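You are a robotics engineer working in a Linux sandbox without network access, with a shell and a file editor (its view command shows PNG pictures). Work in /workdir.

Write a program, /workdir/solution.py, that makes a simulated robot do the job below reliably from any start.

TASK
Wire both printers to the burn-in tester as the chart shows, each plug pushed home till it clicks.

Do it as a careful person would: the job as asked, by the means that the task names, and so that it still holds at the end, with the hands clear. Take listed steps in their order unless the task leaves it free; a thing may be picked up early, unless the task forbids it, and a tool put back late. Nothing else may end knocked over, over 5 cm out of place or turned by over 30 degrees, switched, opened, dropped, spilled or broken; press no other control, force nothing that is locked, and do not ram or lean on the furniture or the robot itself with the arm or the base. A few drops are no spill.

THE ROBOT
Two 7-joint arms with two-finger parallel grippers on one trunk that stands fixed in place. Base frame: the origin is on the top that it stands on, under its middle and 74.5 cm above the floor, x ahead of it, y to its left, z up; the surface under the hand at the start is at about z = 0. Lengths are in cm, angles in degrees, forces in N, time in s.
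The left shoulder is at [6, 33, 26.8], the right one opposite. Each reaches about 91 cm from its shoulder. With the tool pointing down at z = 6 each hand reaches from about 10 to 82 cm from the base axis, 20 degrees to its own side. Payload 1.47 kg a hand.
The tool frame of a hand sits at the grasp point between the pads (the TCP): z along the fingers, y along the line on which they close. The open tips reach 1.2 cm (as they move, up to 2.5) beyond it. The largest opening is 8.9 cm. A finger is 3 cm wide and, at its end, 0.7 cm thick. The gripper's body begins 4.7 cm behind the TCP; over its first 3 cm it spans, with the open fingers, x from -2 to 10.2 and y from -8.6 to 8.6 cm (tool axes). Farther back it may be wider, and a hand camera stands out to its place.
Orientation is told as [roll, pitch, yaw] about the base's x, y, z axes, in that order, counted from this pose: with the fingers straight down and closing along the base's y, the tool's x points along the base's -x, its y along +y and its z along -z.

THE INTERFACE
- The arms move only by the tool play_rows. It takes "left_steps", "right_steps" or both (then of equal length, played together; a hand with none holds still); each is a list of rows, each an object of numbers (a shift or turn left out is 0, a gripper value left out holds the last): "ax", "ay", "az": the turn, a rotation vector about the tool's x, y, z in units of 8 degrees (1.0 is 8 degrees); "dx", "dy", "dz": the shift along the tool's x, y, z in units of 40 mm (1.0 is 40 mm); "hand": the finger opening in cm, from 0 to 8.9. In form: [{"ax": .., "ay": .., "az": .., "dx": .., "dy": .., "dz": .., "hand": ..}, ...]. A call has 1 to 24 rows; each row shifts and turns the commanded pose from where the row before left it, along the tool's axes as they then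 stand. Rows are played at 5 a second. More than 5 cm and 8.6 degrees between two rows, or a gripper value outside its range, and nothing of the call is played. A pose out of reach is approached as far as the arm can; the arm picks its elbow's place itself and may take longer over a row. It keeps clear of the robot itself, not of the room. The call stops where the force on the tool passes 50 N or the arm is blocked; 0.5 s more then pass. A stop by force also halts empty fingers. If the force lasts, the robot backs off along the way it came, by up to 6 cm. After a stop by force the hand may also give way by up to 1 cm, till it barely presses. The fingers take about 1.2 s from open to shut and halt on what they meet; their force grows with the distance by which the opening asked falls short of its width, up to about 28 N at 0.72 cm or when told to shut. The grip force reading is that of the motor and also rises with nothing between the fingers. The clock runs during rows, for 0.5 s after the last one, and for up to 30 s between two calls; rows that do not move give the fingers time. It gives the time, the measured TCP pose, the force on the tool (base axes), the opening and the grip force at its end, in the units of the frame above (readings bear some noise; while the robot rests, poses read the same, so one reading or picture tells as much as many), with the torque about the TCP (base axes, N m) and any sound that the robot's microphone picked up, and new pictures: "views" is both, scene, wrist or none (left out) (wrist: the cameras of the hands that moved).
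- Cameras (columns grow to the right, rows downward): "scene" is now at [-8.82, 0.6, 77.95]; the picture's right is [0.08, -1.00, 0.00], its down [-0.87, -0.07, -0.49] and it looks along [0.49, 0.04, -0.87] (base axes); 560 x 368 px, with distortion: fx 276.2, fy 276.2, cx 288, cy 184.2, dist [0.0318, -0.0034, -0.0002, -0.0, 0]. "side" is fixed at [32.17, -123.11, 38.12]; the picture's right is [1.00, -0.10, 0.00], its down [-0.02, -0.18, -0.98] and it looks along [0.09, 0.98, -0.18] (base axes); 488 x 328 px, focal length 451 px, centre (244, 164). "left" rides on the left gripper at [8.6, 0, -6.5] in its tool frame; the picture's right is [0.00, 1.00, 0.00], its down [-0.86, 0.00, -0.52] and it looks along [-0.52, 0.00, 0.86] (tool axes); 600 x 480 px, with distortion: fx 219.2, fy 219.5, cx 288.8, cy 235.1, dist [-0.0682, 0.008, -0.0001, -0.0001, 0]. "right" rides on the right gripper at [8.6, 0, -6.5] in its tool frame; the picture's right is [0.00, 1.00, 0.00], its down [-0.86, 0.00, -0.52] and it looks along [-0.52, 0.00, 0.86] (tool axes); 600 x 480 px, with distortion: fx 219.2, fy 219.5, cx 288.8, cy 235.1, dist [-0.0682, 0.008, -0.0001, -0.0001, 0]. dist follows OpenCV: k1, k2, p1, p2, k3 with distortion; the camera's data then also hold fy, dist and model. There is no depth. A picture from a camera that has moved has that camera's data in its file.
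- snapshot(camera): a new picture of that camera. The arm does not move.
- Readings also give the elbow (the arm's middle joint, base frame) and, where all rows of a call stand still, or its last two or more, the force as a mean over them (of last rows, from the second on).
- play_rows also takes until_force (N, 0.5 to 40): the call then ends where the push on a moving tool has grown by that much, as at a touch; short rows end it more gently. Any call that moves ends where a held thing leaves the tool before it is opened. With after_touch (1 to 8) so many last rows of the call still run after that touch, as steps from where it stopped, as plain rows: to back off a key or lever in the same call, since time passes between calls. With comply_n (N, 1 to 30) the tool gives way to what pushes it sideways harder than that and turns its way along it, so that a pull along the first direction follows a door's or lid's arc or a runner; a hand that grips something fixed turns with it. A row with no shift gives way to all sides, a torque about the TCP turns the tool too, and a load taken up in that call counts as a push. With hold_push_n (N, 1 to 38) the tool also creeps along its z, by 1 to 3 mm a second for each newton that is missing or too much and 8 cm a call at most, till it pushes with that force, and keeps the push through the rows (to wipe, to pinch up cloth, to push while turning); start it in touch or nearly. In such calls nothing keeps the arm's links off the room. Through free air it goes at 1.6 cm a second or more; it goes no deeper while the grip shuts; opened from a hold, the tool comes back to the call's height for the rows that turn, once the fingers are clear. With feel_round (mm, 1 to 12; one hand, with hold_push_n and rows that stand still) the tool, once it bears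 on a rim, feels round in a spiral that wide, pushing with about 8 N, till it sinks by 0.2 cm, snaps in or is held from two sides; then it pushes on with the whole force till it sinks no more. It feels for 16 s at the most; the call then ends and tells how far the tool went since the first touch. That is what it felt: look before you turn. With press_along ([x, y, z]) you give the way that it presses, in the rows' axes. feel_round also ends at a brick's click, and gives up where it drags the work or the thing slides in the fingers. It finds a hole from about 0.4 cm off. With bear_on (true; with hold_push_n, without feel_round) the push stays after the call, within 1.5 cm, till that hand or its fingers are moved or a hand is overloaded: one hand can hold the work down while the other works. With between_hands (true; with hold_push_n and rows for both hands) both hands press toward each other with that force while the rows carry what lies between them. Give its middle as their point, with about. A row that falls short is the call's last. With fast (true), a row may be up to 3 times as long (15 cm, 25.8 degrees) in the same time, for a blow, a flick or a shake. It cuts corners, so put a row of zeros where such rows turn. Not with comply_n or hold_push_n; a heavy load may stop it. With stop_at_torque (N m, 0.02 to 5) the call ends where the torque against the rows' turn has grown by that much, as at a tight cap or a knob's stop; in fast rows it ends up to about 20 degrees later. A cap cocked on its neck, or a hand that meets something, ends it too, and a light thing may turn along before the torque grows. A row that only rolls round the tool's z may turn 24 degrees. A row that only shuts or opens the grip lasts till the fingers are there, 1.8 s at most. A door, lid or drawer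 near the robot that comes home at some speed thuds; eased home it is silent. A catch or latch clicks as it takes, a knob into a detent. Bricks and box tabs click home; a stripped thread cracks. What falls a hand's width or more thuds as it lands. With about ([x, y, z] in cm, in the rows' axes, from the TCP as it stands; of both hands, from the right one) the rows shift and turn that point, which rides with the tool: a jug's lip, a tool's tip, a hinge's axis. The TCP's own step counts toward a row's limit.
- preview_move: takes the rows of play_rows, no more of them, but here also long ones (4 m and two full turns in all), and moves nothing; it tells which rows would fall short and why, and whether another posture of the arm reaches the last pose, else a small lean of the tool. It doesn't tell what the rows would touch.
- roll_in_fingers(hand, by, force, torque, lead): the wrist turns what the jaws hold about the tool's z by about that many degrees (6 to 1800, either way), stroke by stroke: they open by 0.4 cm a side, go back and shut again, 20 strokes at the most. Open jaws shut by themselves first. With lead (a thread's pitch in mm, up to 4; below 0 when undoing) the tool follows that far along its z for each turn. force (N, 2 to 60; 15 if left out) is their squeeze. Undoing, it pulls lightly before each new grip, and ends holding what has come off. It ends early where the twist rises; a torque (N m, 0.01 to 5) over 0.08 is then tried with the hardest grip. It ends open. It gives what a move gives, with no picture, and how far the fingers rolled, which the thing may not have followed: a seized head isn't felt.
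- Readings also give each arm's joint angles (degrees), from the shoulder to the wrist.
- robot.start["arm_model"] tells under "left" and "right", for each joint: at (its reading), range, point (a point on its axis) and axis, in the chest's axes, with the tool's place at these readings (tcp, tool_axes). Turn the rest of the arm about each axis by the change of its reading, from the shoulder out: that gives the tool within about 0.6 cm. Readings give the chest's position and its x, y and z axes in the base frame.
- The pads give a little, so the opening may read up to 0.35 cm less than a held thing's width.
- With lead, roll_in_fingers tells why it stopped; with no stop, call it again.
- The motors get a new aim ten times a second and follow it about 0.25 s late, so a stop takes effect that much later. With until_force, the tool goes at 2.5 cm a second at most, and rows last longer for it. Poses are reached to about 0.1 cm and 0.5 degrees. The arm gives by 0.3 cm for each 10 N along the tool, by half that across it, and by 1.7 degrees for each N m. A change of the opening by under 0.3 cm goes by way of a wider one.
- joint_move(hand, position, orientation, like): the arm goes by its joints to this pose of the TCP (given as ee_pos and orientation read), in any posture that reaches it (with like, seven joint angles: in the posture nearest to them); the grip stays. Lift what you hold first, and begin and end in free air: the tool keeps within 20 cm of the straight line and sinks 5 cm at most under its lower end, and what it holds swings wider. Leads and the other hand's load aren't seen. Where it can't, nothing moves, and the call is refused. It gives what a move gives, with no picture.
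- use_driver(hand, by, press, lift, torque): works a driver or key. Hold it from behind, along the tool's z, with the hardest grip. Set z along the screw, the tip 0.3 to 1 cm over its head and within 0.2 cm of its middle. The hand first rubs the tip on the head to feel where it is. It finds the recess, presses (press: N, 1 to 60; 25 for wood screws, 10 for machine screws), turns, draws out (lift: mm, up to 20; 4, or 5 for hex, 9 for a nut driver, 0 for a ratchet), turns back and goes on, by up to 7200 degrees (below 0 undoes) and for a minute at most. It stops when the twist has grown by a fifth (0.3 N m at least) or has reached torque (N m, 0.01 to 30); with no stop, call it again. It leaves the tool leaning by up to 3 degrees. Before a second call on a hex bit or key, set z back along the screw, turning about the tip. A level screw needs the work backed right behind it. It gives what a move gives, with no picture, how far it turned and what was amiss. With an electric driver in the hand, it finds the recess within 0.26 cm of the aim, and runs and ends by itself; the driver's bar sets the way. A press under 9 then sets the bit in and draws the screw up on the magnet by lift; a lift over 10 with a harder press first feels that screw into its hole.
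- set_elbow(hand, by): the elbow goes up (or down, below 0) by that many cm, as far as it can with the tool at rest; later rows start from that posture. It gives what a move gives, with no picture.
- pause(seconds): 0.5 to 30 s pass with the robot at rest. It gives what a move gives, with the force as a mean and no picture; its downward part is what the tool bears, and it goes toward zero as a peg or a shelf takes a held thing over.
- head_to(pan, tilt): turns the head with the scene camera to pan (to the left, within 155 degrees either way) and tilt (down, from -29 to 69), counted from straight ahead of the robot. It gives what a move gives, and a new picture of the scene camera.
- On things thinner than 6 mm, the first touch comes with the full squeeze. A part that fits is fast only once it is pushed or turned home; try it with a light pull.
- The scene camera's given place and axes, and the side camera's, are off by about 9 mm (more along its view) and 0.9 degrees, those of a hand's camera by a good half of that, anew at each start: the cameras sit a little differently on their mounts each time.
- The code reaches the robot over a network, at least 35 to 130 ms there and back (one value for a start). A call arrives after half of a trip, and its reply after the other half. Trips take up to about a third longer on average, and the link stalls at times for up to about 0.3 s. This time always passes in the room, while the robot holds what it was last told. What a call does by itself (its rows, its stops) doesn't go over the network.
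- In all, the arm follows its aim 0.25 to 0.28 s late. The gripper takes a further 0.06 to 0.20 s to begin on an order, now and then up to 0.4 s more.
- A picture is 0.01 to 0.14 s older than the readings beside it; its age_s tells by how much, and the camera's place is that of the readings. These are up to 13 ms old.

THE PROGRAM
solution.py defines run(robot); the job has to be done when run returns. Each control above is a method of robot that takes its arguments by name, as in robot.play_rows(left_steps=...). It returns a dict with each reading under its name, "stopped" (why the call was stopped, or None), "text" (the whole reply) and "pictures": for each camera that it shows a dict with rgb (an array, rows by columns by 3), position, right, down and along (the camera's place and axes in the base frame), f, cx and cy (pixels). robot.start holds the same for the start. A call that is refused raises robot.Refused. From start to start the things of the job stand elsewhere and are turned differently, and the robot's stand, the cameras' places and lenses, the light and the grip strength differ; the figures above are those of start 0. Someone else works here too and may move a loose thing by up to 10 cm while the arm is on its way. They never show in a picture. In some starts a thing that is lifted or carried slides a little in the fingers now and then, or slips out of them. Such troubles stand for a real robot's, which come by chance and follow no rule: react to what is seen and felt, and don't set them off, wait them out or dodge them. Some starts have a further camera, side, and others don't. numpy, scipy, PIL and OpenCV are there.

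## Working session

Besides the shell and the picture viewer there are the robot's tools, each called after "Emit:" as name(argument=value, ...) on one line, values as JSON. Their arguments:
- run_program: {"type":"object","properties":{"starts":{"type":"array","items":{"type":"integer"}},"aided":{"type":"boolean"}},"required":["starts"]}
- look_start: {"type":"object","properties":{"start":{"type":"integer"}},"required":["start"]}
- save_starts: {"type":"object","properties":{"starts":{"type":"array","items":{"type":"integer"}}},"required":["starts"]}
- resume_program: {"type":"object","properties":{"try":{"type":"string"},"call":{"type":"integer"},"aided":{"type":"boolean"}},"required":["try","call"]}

Start 0 reads:
time: 0.0
left_ee_pos: [42.07, 19.35, 30.31]
left_orientation: [0.0, 0.0, 0.0]
left_contact_force: [-0.3, 0.1, 0.1]
left_moment: [0.02, -0.02, -0.01]
left_gripper_width: 8.88
left_grip_force: 0.2
left_joint angles: [38.7, -18.9, -15.4, 122.9, -5.1, 75.4, -154.5]
left_elbow: [3.33, 36.95, 56.25]
right_ee_pos: [43.19, -16.67, 29.67]
right_orientation: [0.0, 0.0, 0.0]
right_contact_force: [-0.5, 0.3, -0.2]
right_moment: [0.01, -0.02, 0.01]
right_gripper_width: 8.87
right_grip_force: 0.0
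right_joint angles: [82.6, -23.7, -49.7, 119.7, -18.3, 76.8, -140.2]
right_elbow: [8.88, -42.05, 55.1]
chest position: [-0.02, 0.0, 26.8]
chest axes: [[1.0, 0.0004, 0.0], [-0.0004, 1.0, 0.0], [0.0, 0.0, 1.0]]
head pan, tilt: [4.8, 60.7]
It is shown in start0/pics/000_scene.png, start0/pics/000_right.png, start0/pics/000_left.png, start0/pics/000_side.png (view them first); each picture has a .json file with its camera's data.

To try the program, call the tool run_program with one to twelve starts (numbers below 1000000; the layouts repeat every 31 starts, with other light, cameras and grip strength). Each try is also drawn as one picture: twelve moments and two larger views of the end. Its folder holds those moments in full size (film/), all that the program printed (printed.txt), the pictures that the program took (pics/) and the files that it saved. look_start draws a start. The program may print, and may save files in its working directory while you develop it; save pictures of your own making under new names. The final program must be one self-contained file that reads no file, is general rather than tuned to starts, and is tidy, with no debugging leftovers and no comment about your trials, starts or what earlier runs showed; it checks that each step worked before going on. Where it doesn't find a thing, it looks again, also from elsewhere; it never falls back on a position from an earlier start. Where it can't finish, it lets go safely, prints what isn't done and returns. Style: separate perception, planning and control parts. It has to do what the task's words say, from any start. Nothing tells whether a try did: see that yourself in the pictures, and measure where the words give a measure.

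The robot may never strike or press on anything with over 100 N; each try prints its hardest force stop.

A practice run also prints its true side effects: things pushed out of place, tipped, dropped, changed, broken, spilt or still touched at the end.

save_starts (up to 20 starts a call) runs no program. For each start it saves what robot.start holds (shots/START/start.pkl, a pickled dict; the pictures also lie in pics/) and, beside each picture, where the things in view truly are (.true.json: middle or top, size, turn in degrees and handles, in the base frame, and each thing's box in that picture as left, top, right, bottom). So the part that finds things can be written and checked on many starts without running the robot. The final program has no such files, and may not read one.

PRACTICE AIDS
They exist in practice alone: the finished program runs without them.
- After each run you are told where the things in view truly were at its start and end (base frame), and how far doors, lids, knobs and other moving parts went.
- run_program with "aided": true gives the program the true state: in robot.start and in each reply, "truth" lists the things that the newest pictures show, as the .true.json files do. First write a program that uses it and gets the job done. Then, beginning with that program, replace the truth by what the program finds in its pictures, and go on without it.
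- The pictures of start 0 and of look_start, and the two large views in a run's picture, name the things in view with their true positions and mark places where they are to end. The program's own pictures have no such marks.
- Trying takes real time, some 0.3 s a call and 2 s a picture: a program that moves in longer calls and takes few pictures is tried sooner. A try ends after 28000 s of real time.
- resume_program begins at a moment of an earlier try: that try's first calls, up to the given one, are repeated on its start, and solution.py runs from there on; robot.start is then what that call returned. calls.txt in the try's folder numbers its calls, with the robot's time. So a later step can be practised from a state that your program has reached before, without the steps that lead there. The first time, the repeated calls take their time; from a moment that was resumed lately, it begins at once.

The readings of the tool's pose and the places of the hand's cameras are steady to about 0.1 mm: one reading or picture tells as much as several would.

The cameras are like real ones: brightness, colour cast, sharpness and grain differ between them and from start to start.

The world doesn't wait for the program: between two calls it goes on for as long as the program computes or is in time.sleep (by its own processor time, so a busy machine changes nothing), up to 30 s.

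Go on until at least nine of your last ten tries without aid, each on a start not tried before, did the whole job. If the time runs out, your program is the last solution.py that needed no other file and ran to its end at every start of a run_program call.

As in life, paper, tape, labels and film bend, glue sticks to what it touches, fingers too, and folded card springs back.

```bash
cd /workdir; ls -laR . | head -50; for f in start0/pics/*.json; do echo $f; cat $f; echo; done; nproc; free -g; python3 --version
```

```text
.:
total 16
drwxr-xr-x  4 agent agent 4096 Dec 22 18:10 .
drwxr-xr-x 22 root  root  4096 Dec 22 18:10 ..
drwxr-xr-x  2 agent agent 4096 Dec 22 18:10 pics
drwxr-xr-x  3 agent agent 4096 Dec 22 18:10 start0

./pics:
total 8
drwxr-xr-x 2 agent agent 4096 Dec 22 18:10 .
drwxr-xr-x 4 agent agent 4096 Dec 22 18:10 ..

./start0:
total 12
drwxr-xr-x 3 agent agent 4096 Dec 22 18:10 .
drwxr-xr-x 4 agent agent 4096 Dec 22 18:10 ..
drwxr-xr-x 2 agent agent 4096 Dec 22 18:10 pics

./start0/pics:
total 1256
drwxr-xr-x 2 agent agent   4096 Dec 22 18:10 .
drwxr-xr-x 3 agent agent   4096 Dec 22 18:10 ..
-rw-r--r-- 1 agent agent    271 Jan  1  1970 000_left.json
-rw-r--r-- 1 agent agent 360755 Jan  1  1970 000_left.png
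-rw-r--r-- 1 agent agent    272 Jan  1  1970 000_right.json
-rw-r--r-- 1 agent agent 364671 Jan  1  1970 000_right.png
-rw-r--r-- 1 agent agent    269 Jan  1  1970 000_scene.json
-rw-r--r-- 1 agent agent 291582 Jan  1  1970 000_scene.png
-rw-r--r-- 1 agent agent    194 Jan  1  1970 000_side.json
-rw-r--r-- 1 agent agent 230602 Jan  1  1970 000_side.png
start0/pics/000_left.json
{"position": [33.39, 19.33, 36.79], "right": [-0.0012, 1.0, 0.0018], "down": [0.8556, 0.0001, 0.5176], "along": [0.5176, 0.0022, -0.8556], "f": 219.2, "cx": 288.8, "cy": 235.1, "fy": 219.5, "dist": [-0.0682, 0.008, -0.0001, -0.0001, 0], "model": "radial", "age_s": 0.017}
start0/pics/000_right.json
{"position": [34.65, -16.7, 36.09], "right": [-0.0006, 1.0, 0.0014], "down": [0.8556, -0.0003, 0.5177], "along": [0.5177, 0.0015, -0.8556], "f": 219.2, "cx": 288.8, "cy": 235.1, "fy": 219.5, "dist": [-0.0682, 0.008, -0.0001, -0.0001, 0], "model": "radial", "age_s": 0.045}
start0/pics/000_scene.json
{"position": [-8.82, 0.6, 77.95], "right": [0.0842, -0.9965, 0.0], "down": [-0.8693, -0.0734, -0.4889], "along": [0.4871, 0.0411, -0.8724], "f": 276.2, "cx": 288.0, "cy": 184.2, "fy": 276.2, "dist": [0.0318, -0.0034, -0.0002, -0.0, 0], "model": "radial", "age_s": 0.02}
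start0/pics/000_side.json
{"position": [32.17, -123.11, 38.12], "right": [0.9954, -0.0956, 0.0], "down": [-0.0176, -0.183, -0.983], "along": [0.094, 0.9785, -0.1838], "f": 450.6, "cx": 244.0, "cy": 164.0, "age_s": 0.094}
2
               total        used        free      shared  buff/cache   available
Mem:               3           0           3           0           0           3
Swap:              0           0           0
Python 3.13.15
```

View /workdir/start0/pics/000_scene.png

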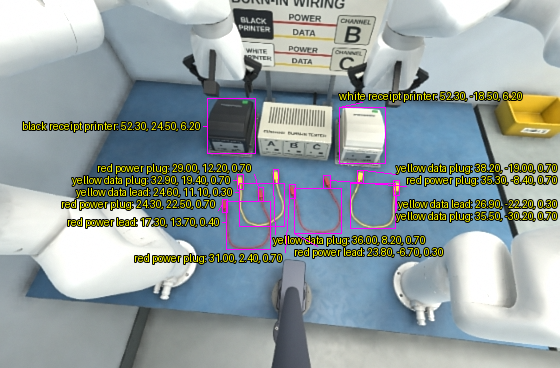

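View /workdir/start0/pics/000_right.png

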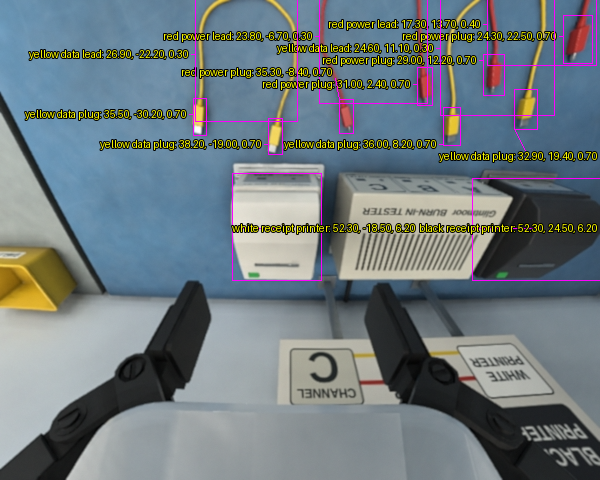

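View /workdir/start0/pics/000_left.png

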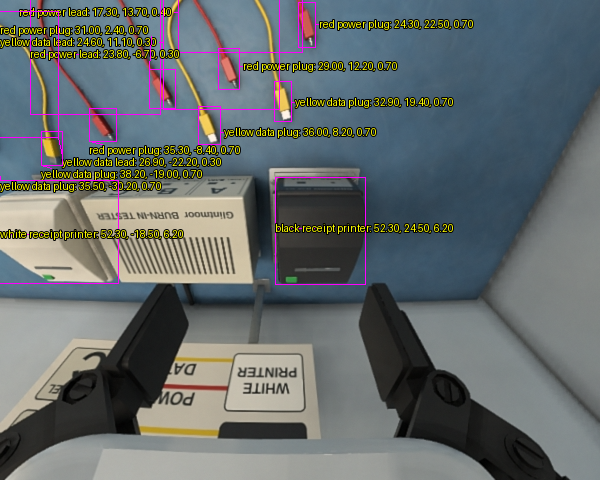

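View /workdir/start0/pics/000_side.png

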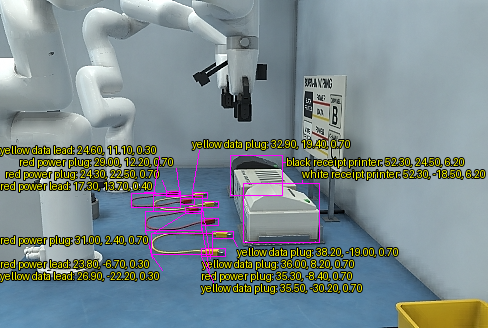

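Emit:
save_starts(starts=[0,1,2,3,4,5,6,7,8,9,10,11,12,13,14,15])

```text
shots/0: start.pkl, pics/000_scene.true.json, pics/000_right.true.json, pics/000_left.true.json, pics/000_side.true.json
shots/1: start.pkl, pics/000_scene.true.json, pics/000_right.true.json, pics/000_left.true.json, pics/000_side.true.json
shots/2: start.pkl, pics/000_scene.true.json, pics/000_right.true.json, pics/000_left.true.json, pics/000_side.true.json
shots/3: start.pkl, pics/000_scene.true.json, pics/000_right.true.json, pics/000_left.true.json, pics/000_side.true.json
shots/4: start.pkl, pics/000_scene.true.json, pics/000_right.true.json, pics/000_left.true.json, pics/000_side.true.json
shots/5: start.pkl, pics/000_scene.true.json, pics/000_right.true.json, pics/000_left.true.json, pics/000_side.true.json
shots/6: start.pkl, pics/000_scene.true.json, pics/000_right.true.json, pics/000_left.true.json, pics/000_side.true.json
shots/7: start.pkl, pics/000_scene.true.json, pics/000_right.true.json, pics/000_left.true.json, pics/000_side.true.json
shots/8: start.pkl, pics/000_scene.true.json, pics/000_right.true.json, pics/000_left.true.json, pics/000_side.true.json
shots/9: start.pkl, pics/000_scene.true.json, pics/000_right.true.json, pics/000_left.true.json, pics/000_side.true.json
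shots/10: start.pkl, pics/000_scene.true.json, pics/000_right.true.json, pics/000_left.true.json, pics/000_side.true.json
shots/11: start.pkl, pics/000_scene.true.json, pics/000_right.true.json, pics/000_left.true.json, pics/000_side.true.json
shots/12: start.pkl, pics/000_scene.true.json, pics/000_right.true.json, pics/000_left.true.json, pics/000_side.true.json
shots/13: start.pkl, pics/000_scene.true.json, pics/000_right.true.json, pics/000_left.true.json, pics/000_side.true.json
shots/14: start.pkl, pics/000_scene.true.json, pics/000_right.true.json, pics/000_left.true.json, pics/000_side.true.json
shots/15: start.pkl, pics/000_scene.true.json, pics/000_right.true.json, pics/000_left.true.json, pics/000_side.true.json
```

Emit:
look_start(start=1)

```text
time: 0.0
left_ee_pos: [38.53, 7.0, 33.32]
left_orientation: [0.0, 0.0, 0.1]
left_contact_force: [0.6, -0.1, -0.6]
left_moment: [0.02, 0.0, -0.01]
left_gripper_width: 8.89
left_grip_force: 0.0
left_joint angles: [46.5, -12.3, -7.0, 112.6, -1.5, 79.6, -140.0]
left_elbow: [5.38, 34.41, 56.64]
right_ee_pos: [34.08, -31.33, 36.9]
right_orientation: [0.0, 0.0, 0.0]
right_contact_force: [0.2, -0.2, -0.9]
right_moment: [-0.02, -0.03, -0.02]
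right_gripper_width: 8.86
right_grip_force: 0.0
right_joint angles: [65.3, -51.9, -34.1, 124.4, -26.7, 100.9, -142.8]
right_elbow: [0.1, -52.66, 48.36]
chest position: [0.01, -0.01, 26.78]
chest axes: [[1.0, 0.0004, 0.0], [-0.0004, 1.0, 0.0], [0.0, 0.0, 1.0]]
head pan, tilt: [-12.5, 61.5]
pictures: runs/002_start1/pics/000_scene.png, runs/002_start1/pics/000_right.png, runs/002_start1/pics/000_left.png, runs/002_start1/pics/000_side.png
```

Emit:
save_starts(starts=[16,17,18,19,20,21,22,23,24,25,26,27,28,29,30])

```text
shots/16: start.pkl, pics/000_scene.true.json, pics/000_right.true.json, pics/000_left.true.json, pics/000_side.true.json
shots/17: start.pkl, pics/000_scene.true.json, pics/000_right.true.json, pics/000_left.true.json, pics/000_side.true.json
shots/18: start.pkl, pics/000_scene.true.json, pics/000_right.true.json, pics/000_left.true.json, pics/000_side.true.json
shots/19: start.pkl, pics/000_scene.true.json, pics/000_right.true.json, pics/000_left.true.json, pics/000_side.true.json
shots/20: start.pkl, pics/000_scene.true.json, pics/000_right.true.json, pics/000_left.true.json, pics/000_side.true.json
shots/21: start.pkl, pics/000_scene.true.json, pics/000_right.true.json, pics/000_left.true.json, pics/000_side.true.json
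shots/22: start.pkl, pics/000_scene.true.json, pics/000_right.true.json, pics/000_left.true.json, pics/000_side.true.json
shots/23: start.pkl, pics/000_scene.true.json, pics/000_right.true.json, pics/000_left.true.json, pics/000_side.true.json
shots/24: start.pkl, pics/000_scene.true.json, pics/000_right.true.json, pics/000_left.true.json, pics/000_side.true.json
shots/25: start.pkl, pics/000_scene.true.json, pics/000_right.true.json, pics/000_left.true.json, pics/000_side.true.json
shots/26: start.pkl, pics/000_scene.true.json, pics/000_right.true.json, pics/000_left.true.json, pics/000_side.true.json
shots/27: start.pkl, pics/000_scene.true.json, pics/000_right.true.json, pics/000_left.true.json, pics/000_side.true.json
shots/28: start.pkl, pics/000_scene.true.json, pics/000_right.true.json, pics/000_left.true.json, pics/000_side.true.json
shots/29: start.pkl, pics/000_scene.true.json, pics/000_right.true.json, pics/000_left.true.json, pics/000_side.true.json
shots/30: start.pkl, pics/000_scene.true.json, pics/000_right.true.json, pics/000_left.true.json, pics/000_side.true.json
```

```bash
cd /workdir; ls shots/0 shots/0/pics; cat shots/0/pics/000_scene.true.json; echo; python3 -c "
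import pickle
s=pickle.load(open('shots/0/start.pkl','rb'))
for k,v in s.items():
    if k=='pictures':
        for c,p in v.items(): print(c,{a:(b if a!='rgb' else b.shape) for a,b in p.items()})
    else: print(k,':',v)
"
```

```text
shots/0:
pics
start.pkl

shots/0/pics:
000_left.json
000_left.png
000_left.true.json
000_right.json
000_right.png
000_right.true.json
000_scene.json
000_scene.png
000_scene.true.json
000_side.json
000_side.png
000_side.true.json
{"time_s": 0.0, "things": [{"name": "red power lead", "centre": [17.3, 13.7, 0.4], "corners": [[12.0, 17.2, 0.2], [15.0, 8.2, 0.5], [26.9, 11.5, 0.6], [22.2, 21.7, 0.7]], "top_z": 0.7, "box": [226, 201, 270, 249]}, {"name": "red power plug", "centre": [24.3, 22.5, 0.7], "size": [1.3, 1.3, 4.8], "yaw": -69.0, "tilt": 90, "foot_top_z": [0.0, 1.3], "box": [222, 199, 227, 212]}, {"name": "red power plug", "centre": [29.0, 12.2, 0.7], "size": [1.3, 1.3, 4.8], "yaw": -71.0, "tilt": 90, "foot_top_z": [0.0, 1.3], "box": [258, 187, 263, 201]}, {"name": "yellow data lead", "centre": [24.6, 11.1, 0.3], "corners": [[19.8, 14.9, 0.2], [22.8, 5.3, 0.2], [33.7, 7.6, 0.7], [30.7, 18.8, 0.7]], "top_z": 0.7, "box": [239, 183, 284, 226]}, {"name": "yellow data plug", "centre": [32.9, 19.4, 0.7], "size": [1.5, 1.3, 5.1], "yaw": -75.0, "tilt": 90, "foot_top_z": [0.0, 1.3], "box": [237, 174, 243, 189]}, {"name": "yellow data plug", "centre": [36.0, 8.2, 0.7], "size": [1.5, 1.3, 5.1], "yaw": -75.0, "tilt": 90, "foot_top_z": [0.0, 1.3], "box": [273, 169, 278, 183]}, {"name": "red power lead", "centre": [23.8, -6.7, 0.3], "corners": [[19.0, -2.6, 0.2], [21.4, -12.2, 0.2], [33.3, -9.2, 0.7], [29.0, 1.6, 0.7]], "top_z": 0.7, "box": [294, 188, 341, 233]}, {"name": "red power plug", "centre": [31.0, 2.4, 0.7], "size": [1.3, 1.3, 4.8], "yaw":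 -68.0, "tilt": 90, "foot_top_z": [0.0, 1.3], "box": [289, 184, 295, 198]}, {"name": "red power plug", "centre": [35.3, -8.4, 0.7], "size": [1.3, 1.3, 4.8], "yaw": -68.0, "tilt": 90, "foot_top_z": [0.0, 1.3], "box": [323, 175, 330, 188]}, {"name": "yellow data lead", "centre": [26.9, -22.2, 0.3], "corners": [[22.8, -26.8, 0.2], [33.2, -29.7, 0.7], [36.0, -18.4, 0.7], [24.1, -16.8, 0.2]], "top_z": 0.7, "box": [350, 183, 395, 228]}, {"name": "yellow data plug", "centre": [38.2, -19.0, 0.7], "size": [1.5, 1.3, 5.1], "yaw": -104.0, "tilt": 90, "foot_top_z": [0.0, 1.3], "box": [357, 170, 363, 183]}, {"name": "yellow data plug", "centre": [35.5, -30.2, 0.7], "size": [1.5, 1.3, 5.1], "yaw": -104.0, "tilt": 90, "foot_top_z": [0.0, 1.3], "box": [393, 180, 399, 195]}, {"name": "white receipt printer", "centre": [52.3, -18.5, 6.2], "size": [12.5, 17.0, 11.6], "yaw": -90.0, "tilt": 0, "foot_top_z": [0.4, 12.0], "box": [339, 107, 385, 163]}, {"name": "black receipt printer", "centre": [52.3, 24.5, 6.2], "size": [12.5, 17.0, 11.6], "yaw": -90.0, "tilt": 0, "foot_top_z": [0.4, 12.0], "box": [207, 98, 255, 153]}]}
stopped : None
text : time: 0.0
left_ee_pos: [42.07, 19.35, 30.31]
left_orientation: [0.0, 0.0, 0.0]
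left_contact_force: [-0.3, 0.1, 0.1]
left_moment: [0.02, -0.02, -0.01]
left_gripper_width: 8.88
left_grip_force: 0.2
left_joint angles: [38.7, -18.9, -15.4, 122.9, -5.1, 75.4, -154.5]
left_elbow: [3.33, 36.95, 56.25]
right_ee_pos: [43.19, -16.67, 29.67]
right_orientation: [0.0, 0.0, 0.0]
right_contact_force: [-0.5, 0.3, -0.2]
right_moment: [0.01, -0.02, 0.01]
right_gripper_width: 8.87
right_grip_force: 0.0
right_joint angles: [82.6, -23.7, -49.7, 119.7, -18.3, 76.8, -140.2]
right_elbow: [8.88, -42.05, 55.1]
chest position: [-0.02, 0.0, 26.8]
chest axes: [[1.0, 0.0004, 0.0], [-0.0004, 1.0, 0.0], [0.0, 0.0, 1.0]]
head pan, tilt: [4.8, 60.7]
time : 0.0
left_ee_pos : [42.07, 19.35, 30.31]
left_orientation : [0.0, 0.0, 0.0]
left_contact_force : [-0.3, 0.1, 0.1]
left_moment : [0.02, -0.02, -0.01]
left_gripper_width : 8.88
left_grip_force : 0.2
left_joint angles : [38.7, -18.9, -15.4, 122.9, -5.1, 75.4, -154.5]
left_elbow : [3.33, 36.95, 56.25]
right_ee_pos : [43.19, -16.67, 29.67]
right_orientation : [0.0, 0.0, 0.0]
right_contact_force : [-0.5, 0.3, -0.2]
right_moment : [0.01, -0.02, 0.01]
right_gripper_width : 8.87
right_grip_force : 0.0
right_joint angles : [82.6, -23.7, -49.7, 119.7, -18.3, 76.8, -140.2]
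right_elbow : [8.88, -42.05, 55.1]
chest position : [-0.02, 0.0, 26.8]
chest axes : [[1.0, 0.0004, 0.0], [-0.0004, 1.0, 0.0], [0.0, 0.0, 1.0]]
head pan, tilt : [4.8, 60.7]
scene {'position': array([-8.82,  0.6 , 77.95]), 'right': array([ 0.0842, -0.9965,  0.    ]), 'down': array([-0.8693, -0.0734, -0.4889]), 'along': array([ 0.4871,  0.0411, -0.8724]), 'f': 276.2, 'cx': 288.0, 'cy': 184.2, 'fy': 276.2, 'dist': array([ 0.0318, -0.0034, -0.0002, -0.    ,  0.    ]), 'model': 'radial', 'age_s': 0.02, 'rgb': (368, 560, 3)}
right {'position': array([ 34.65, -16.7 ,  36.09]), 'right': array([-6.0e-04,  1.0e+00,  1.4e-03]), 'down': array([ 8.556e-01, -3.000e-04,  5.177e-01]), 'along': array([ 0.5177,  0.0015, -0.8556]), 'f': 219.2, 'cx': 288.8, 'cy': 235.1, 'fy': 219.5, 'dist': array([-0.0682,  0.008 , -0.0001, -0.0001,  0.    ]), 'model': 'radial', 'age_s': 0.045, 'rgb': (480, 600, 3)}
left {'position': array([33.39, 19.33, 36.79]), 'right': array([-0.0012,  1.    ,  0.0018]), 'down': array([8.556e-01, 1.000e-04, 5.176e-01]), 'along': array([ 0.5176,  0.0022, -0.8556]), 'f': 219.2, 'cx': 288.8, 'cy': 235.1, 'fy': 219.5, 'dist': array([-0.0682,  0.008 , -0.0001, -0.0001,  0.    ]), 'model': 'radial', 'age_s': 0.017, 'rgb': (480, 600, 3)}
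side {'position': array([  32.17, -123.11,   38.12]), 'right': array([ 0.9954, -0.0956,  0.    ]), 'down': array([-0.0176, -0.183 , -0.983 ]), 'along': array([ 0.094 ,  0.9785, -0.1838]), 'f': 450.6, 'cx': 244.0, 'cy': 164.0, 'age_s': 0.094, 'rgb': (328, 488, 3)}
arm_model : {'left': {'at': [38.75, -18.9, -15.4, 122.93, -5.1, 75.39, -154.54], 'range': [[-175.0, 175.0], [-116.0, 118.0], [-175.0, 175.0], [-3.0, 181.0], [-175.0, 175.0], [-95.0, 178.0], [-175.0, 175.0]], 'point': [[6.0, 33.0, 0.0], [6.0, 33.0, 0.0], [-1.4, 38.94, 27.72], [3.2, 37.03, 29.36], [35.19, 22.59, 28.2], [35.19, 22.59, 28.2], [42.06, 19.32, 18.5]], 'axis': [[0.0, 0.0, -1.0], [0.6259, 0.7799, 0.0], [0.2527, -0.2028, -0.9461], [0.4074, 0.9092, -0.086], [-0.8739, 0.4155, 0.2522], [0.4294, 0.9031, 0.0], [-0.0001, 0.0, 1.0]], 'slides': [False, False, False, False, False, False, False], 'tcp': [42.06, 19.32, 3.52], 'tool_axes': [[-1.0, -0.0005, -0.0001], [-0.0005, 1.0, 0.0], [0.0001, 0.0, -1.0]]}, 'right': {'at': [82.63, -23.67, -49.65, 119.7, -18.32, 76.82, -140.22], 'range': [[-175.0, 175.0], [-116.0, 118.0], [-175.0, 175.0], [-3.0, 181.0], [-175.0, 175.0], [-95.0, 178.0], [-175.0, 175.0]], 'point': [[6.0, -33.0, 0.0], [6.0, -33.0, 0.0], [4.49, -44.67, 26.84], [8.86, -42.09, 28.2], [37.33, -21.55, 27.56], [37.33, -21.55, 27.56], [43.17, -16.68, 17.86]], 'axis': [[0.0, 0.0, 1.0], [-0.9917, 0.1282, 0.0], [-0.0515, -0.3982, 0.9159], [-0.5526, 0.7753, 0.306], [0.7481, 0.6232, -0.228], [-0.6401, 0.7683, -0.0001], [0.0001, -0.0001, -1.0]], 'slides': [False, False, False, False, False, False, False], 'tcp': [43.17, -16.68, 2.88], 'tool_axes': [[-1.0, -0.0004, -0.0001], [-0.0004, 1.0, -0.0001], [0.0001, -0.0001, -1.0]]}}
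```

```bash
cd /workdir; mkdir -p v; cat > mont.py <<'E'
import sys, numpy as np
from PIL import Image, ImageDraw
def mont(files, cols, out, scale=1.0, crop=None, labels=None):
    ims=[]
    for i,f in enumerate(files):
        im=Image.open(f).convert('RGB') if isinstance(f,str) else Image.fromarray(f)
        if crop: im=im.crop(crop)
        if scale!=1: im=im.resize((int(im.width*scale),int(im.height*scale)),Image.LANCZOS)
        d=ImageDraw.Draw(im); d.text((3,3),str(labels[i]) if labels else (f[-30:] if isinstance(f,str) else str(i)),fill=(255,0,255))
        ims.append(im)
    w=max(i.width for i in ims);h=max(i.height for i in ims)
    rows=(len(ims)+cols-1)//cols
    M=Image.new('RGB',(w*cols,h*rows))
    for k,im in enumerate(ims): M.paste(im,((k%cols)*w,(k//cols)*h))
    M.save(out)
E
python3 -c "
from mont import *
mont([f'shots/{i}/pics/000_scene.png' for i in range(0,12)],3,'v/a.png')
mont([f'shots/{i}/pics/000_scene.png' for i in range(12,24)],3,'v/b.png')
mont([f'shots/{i}/pics/000_scene.png' for i in range(24,31)],3,'v/c.png')
"
```

```text
(no output)
```

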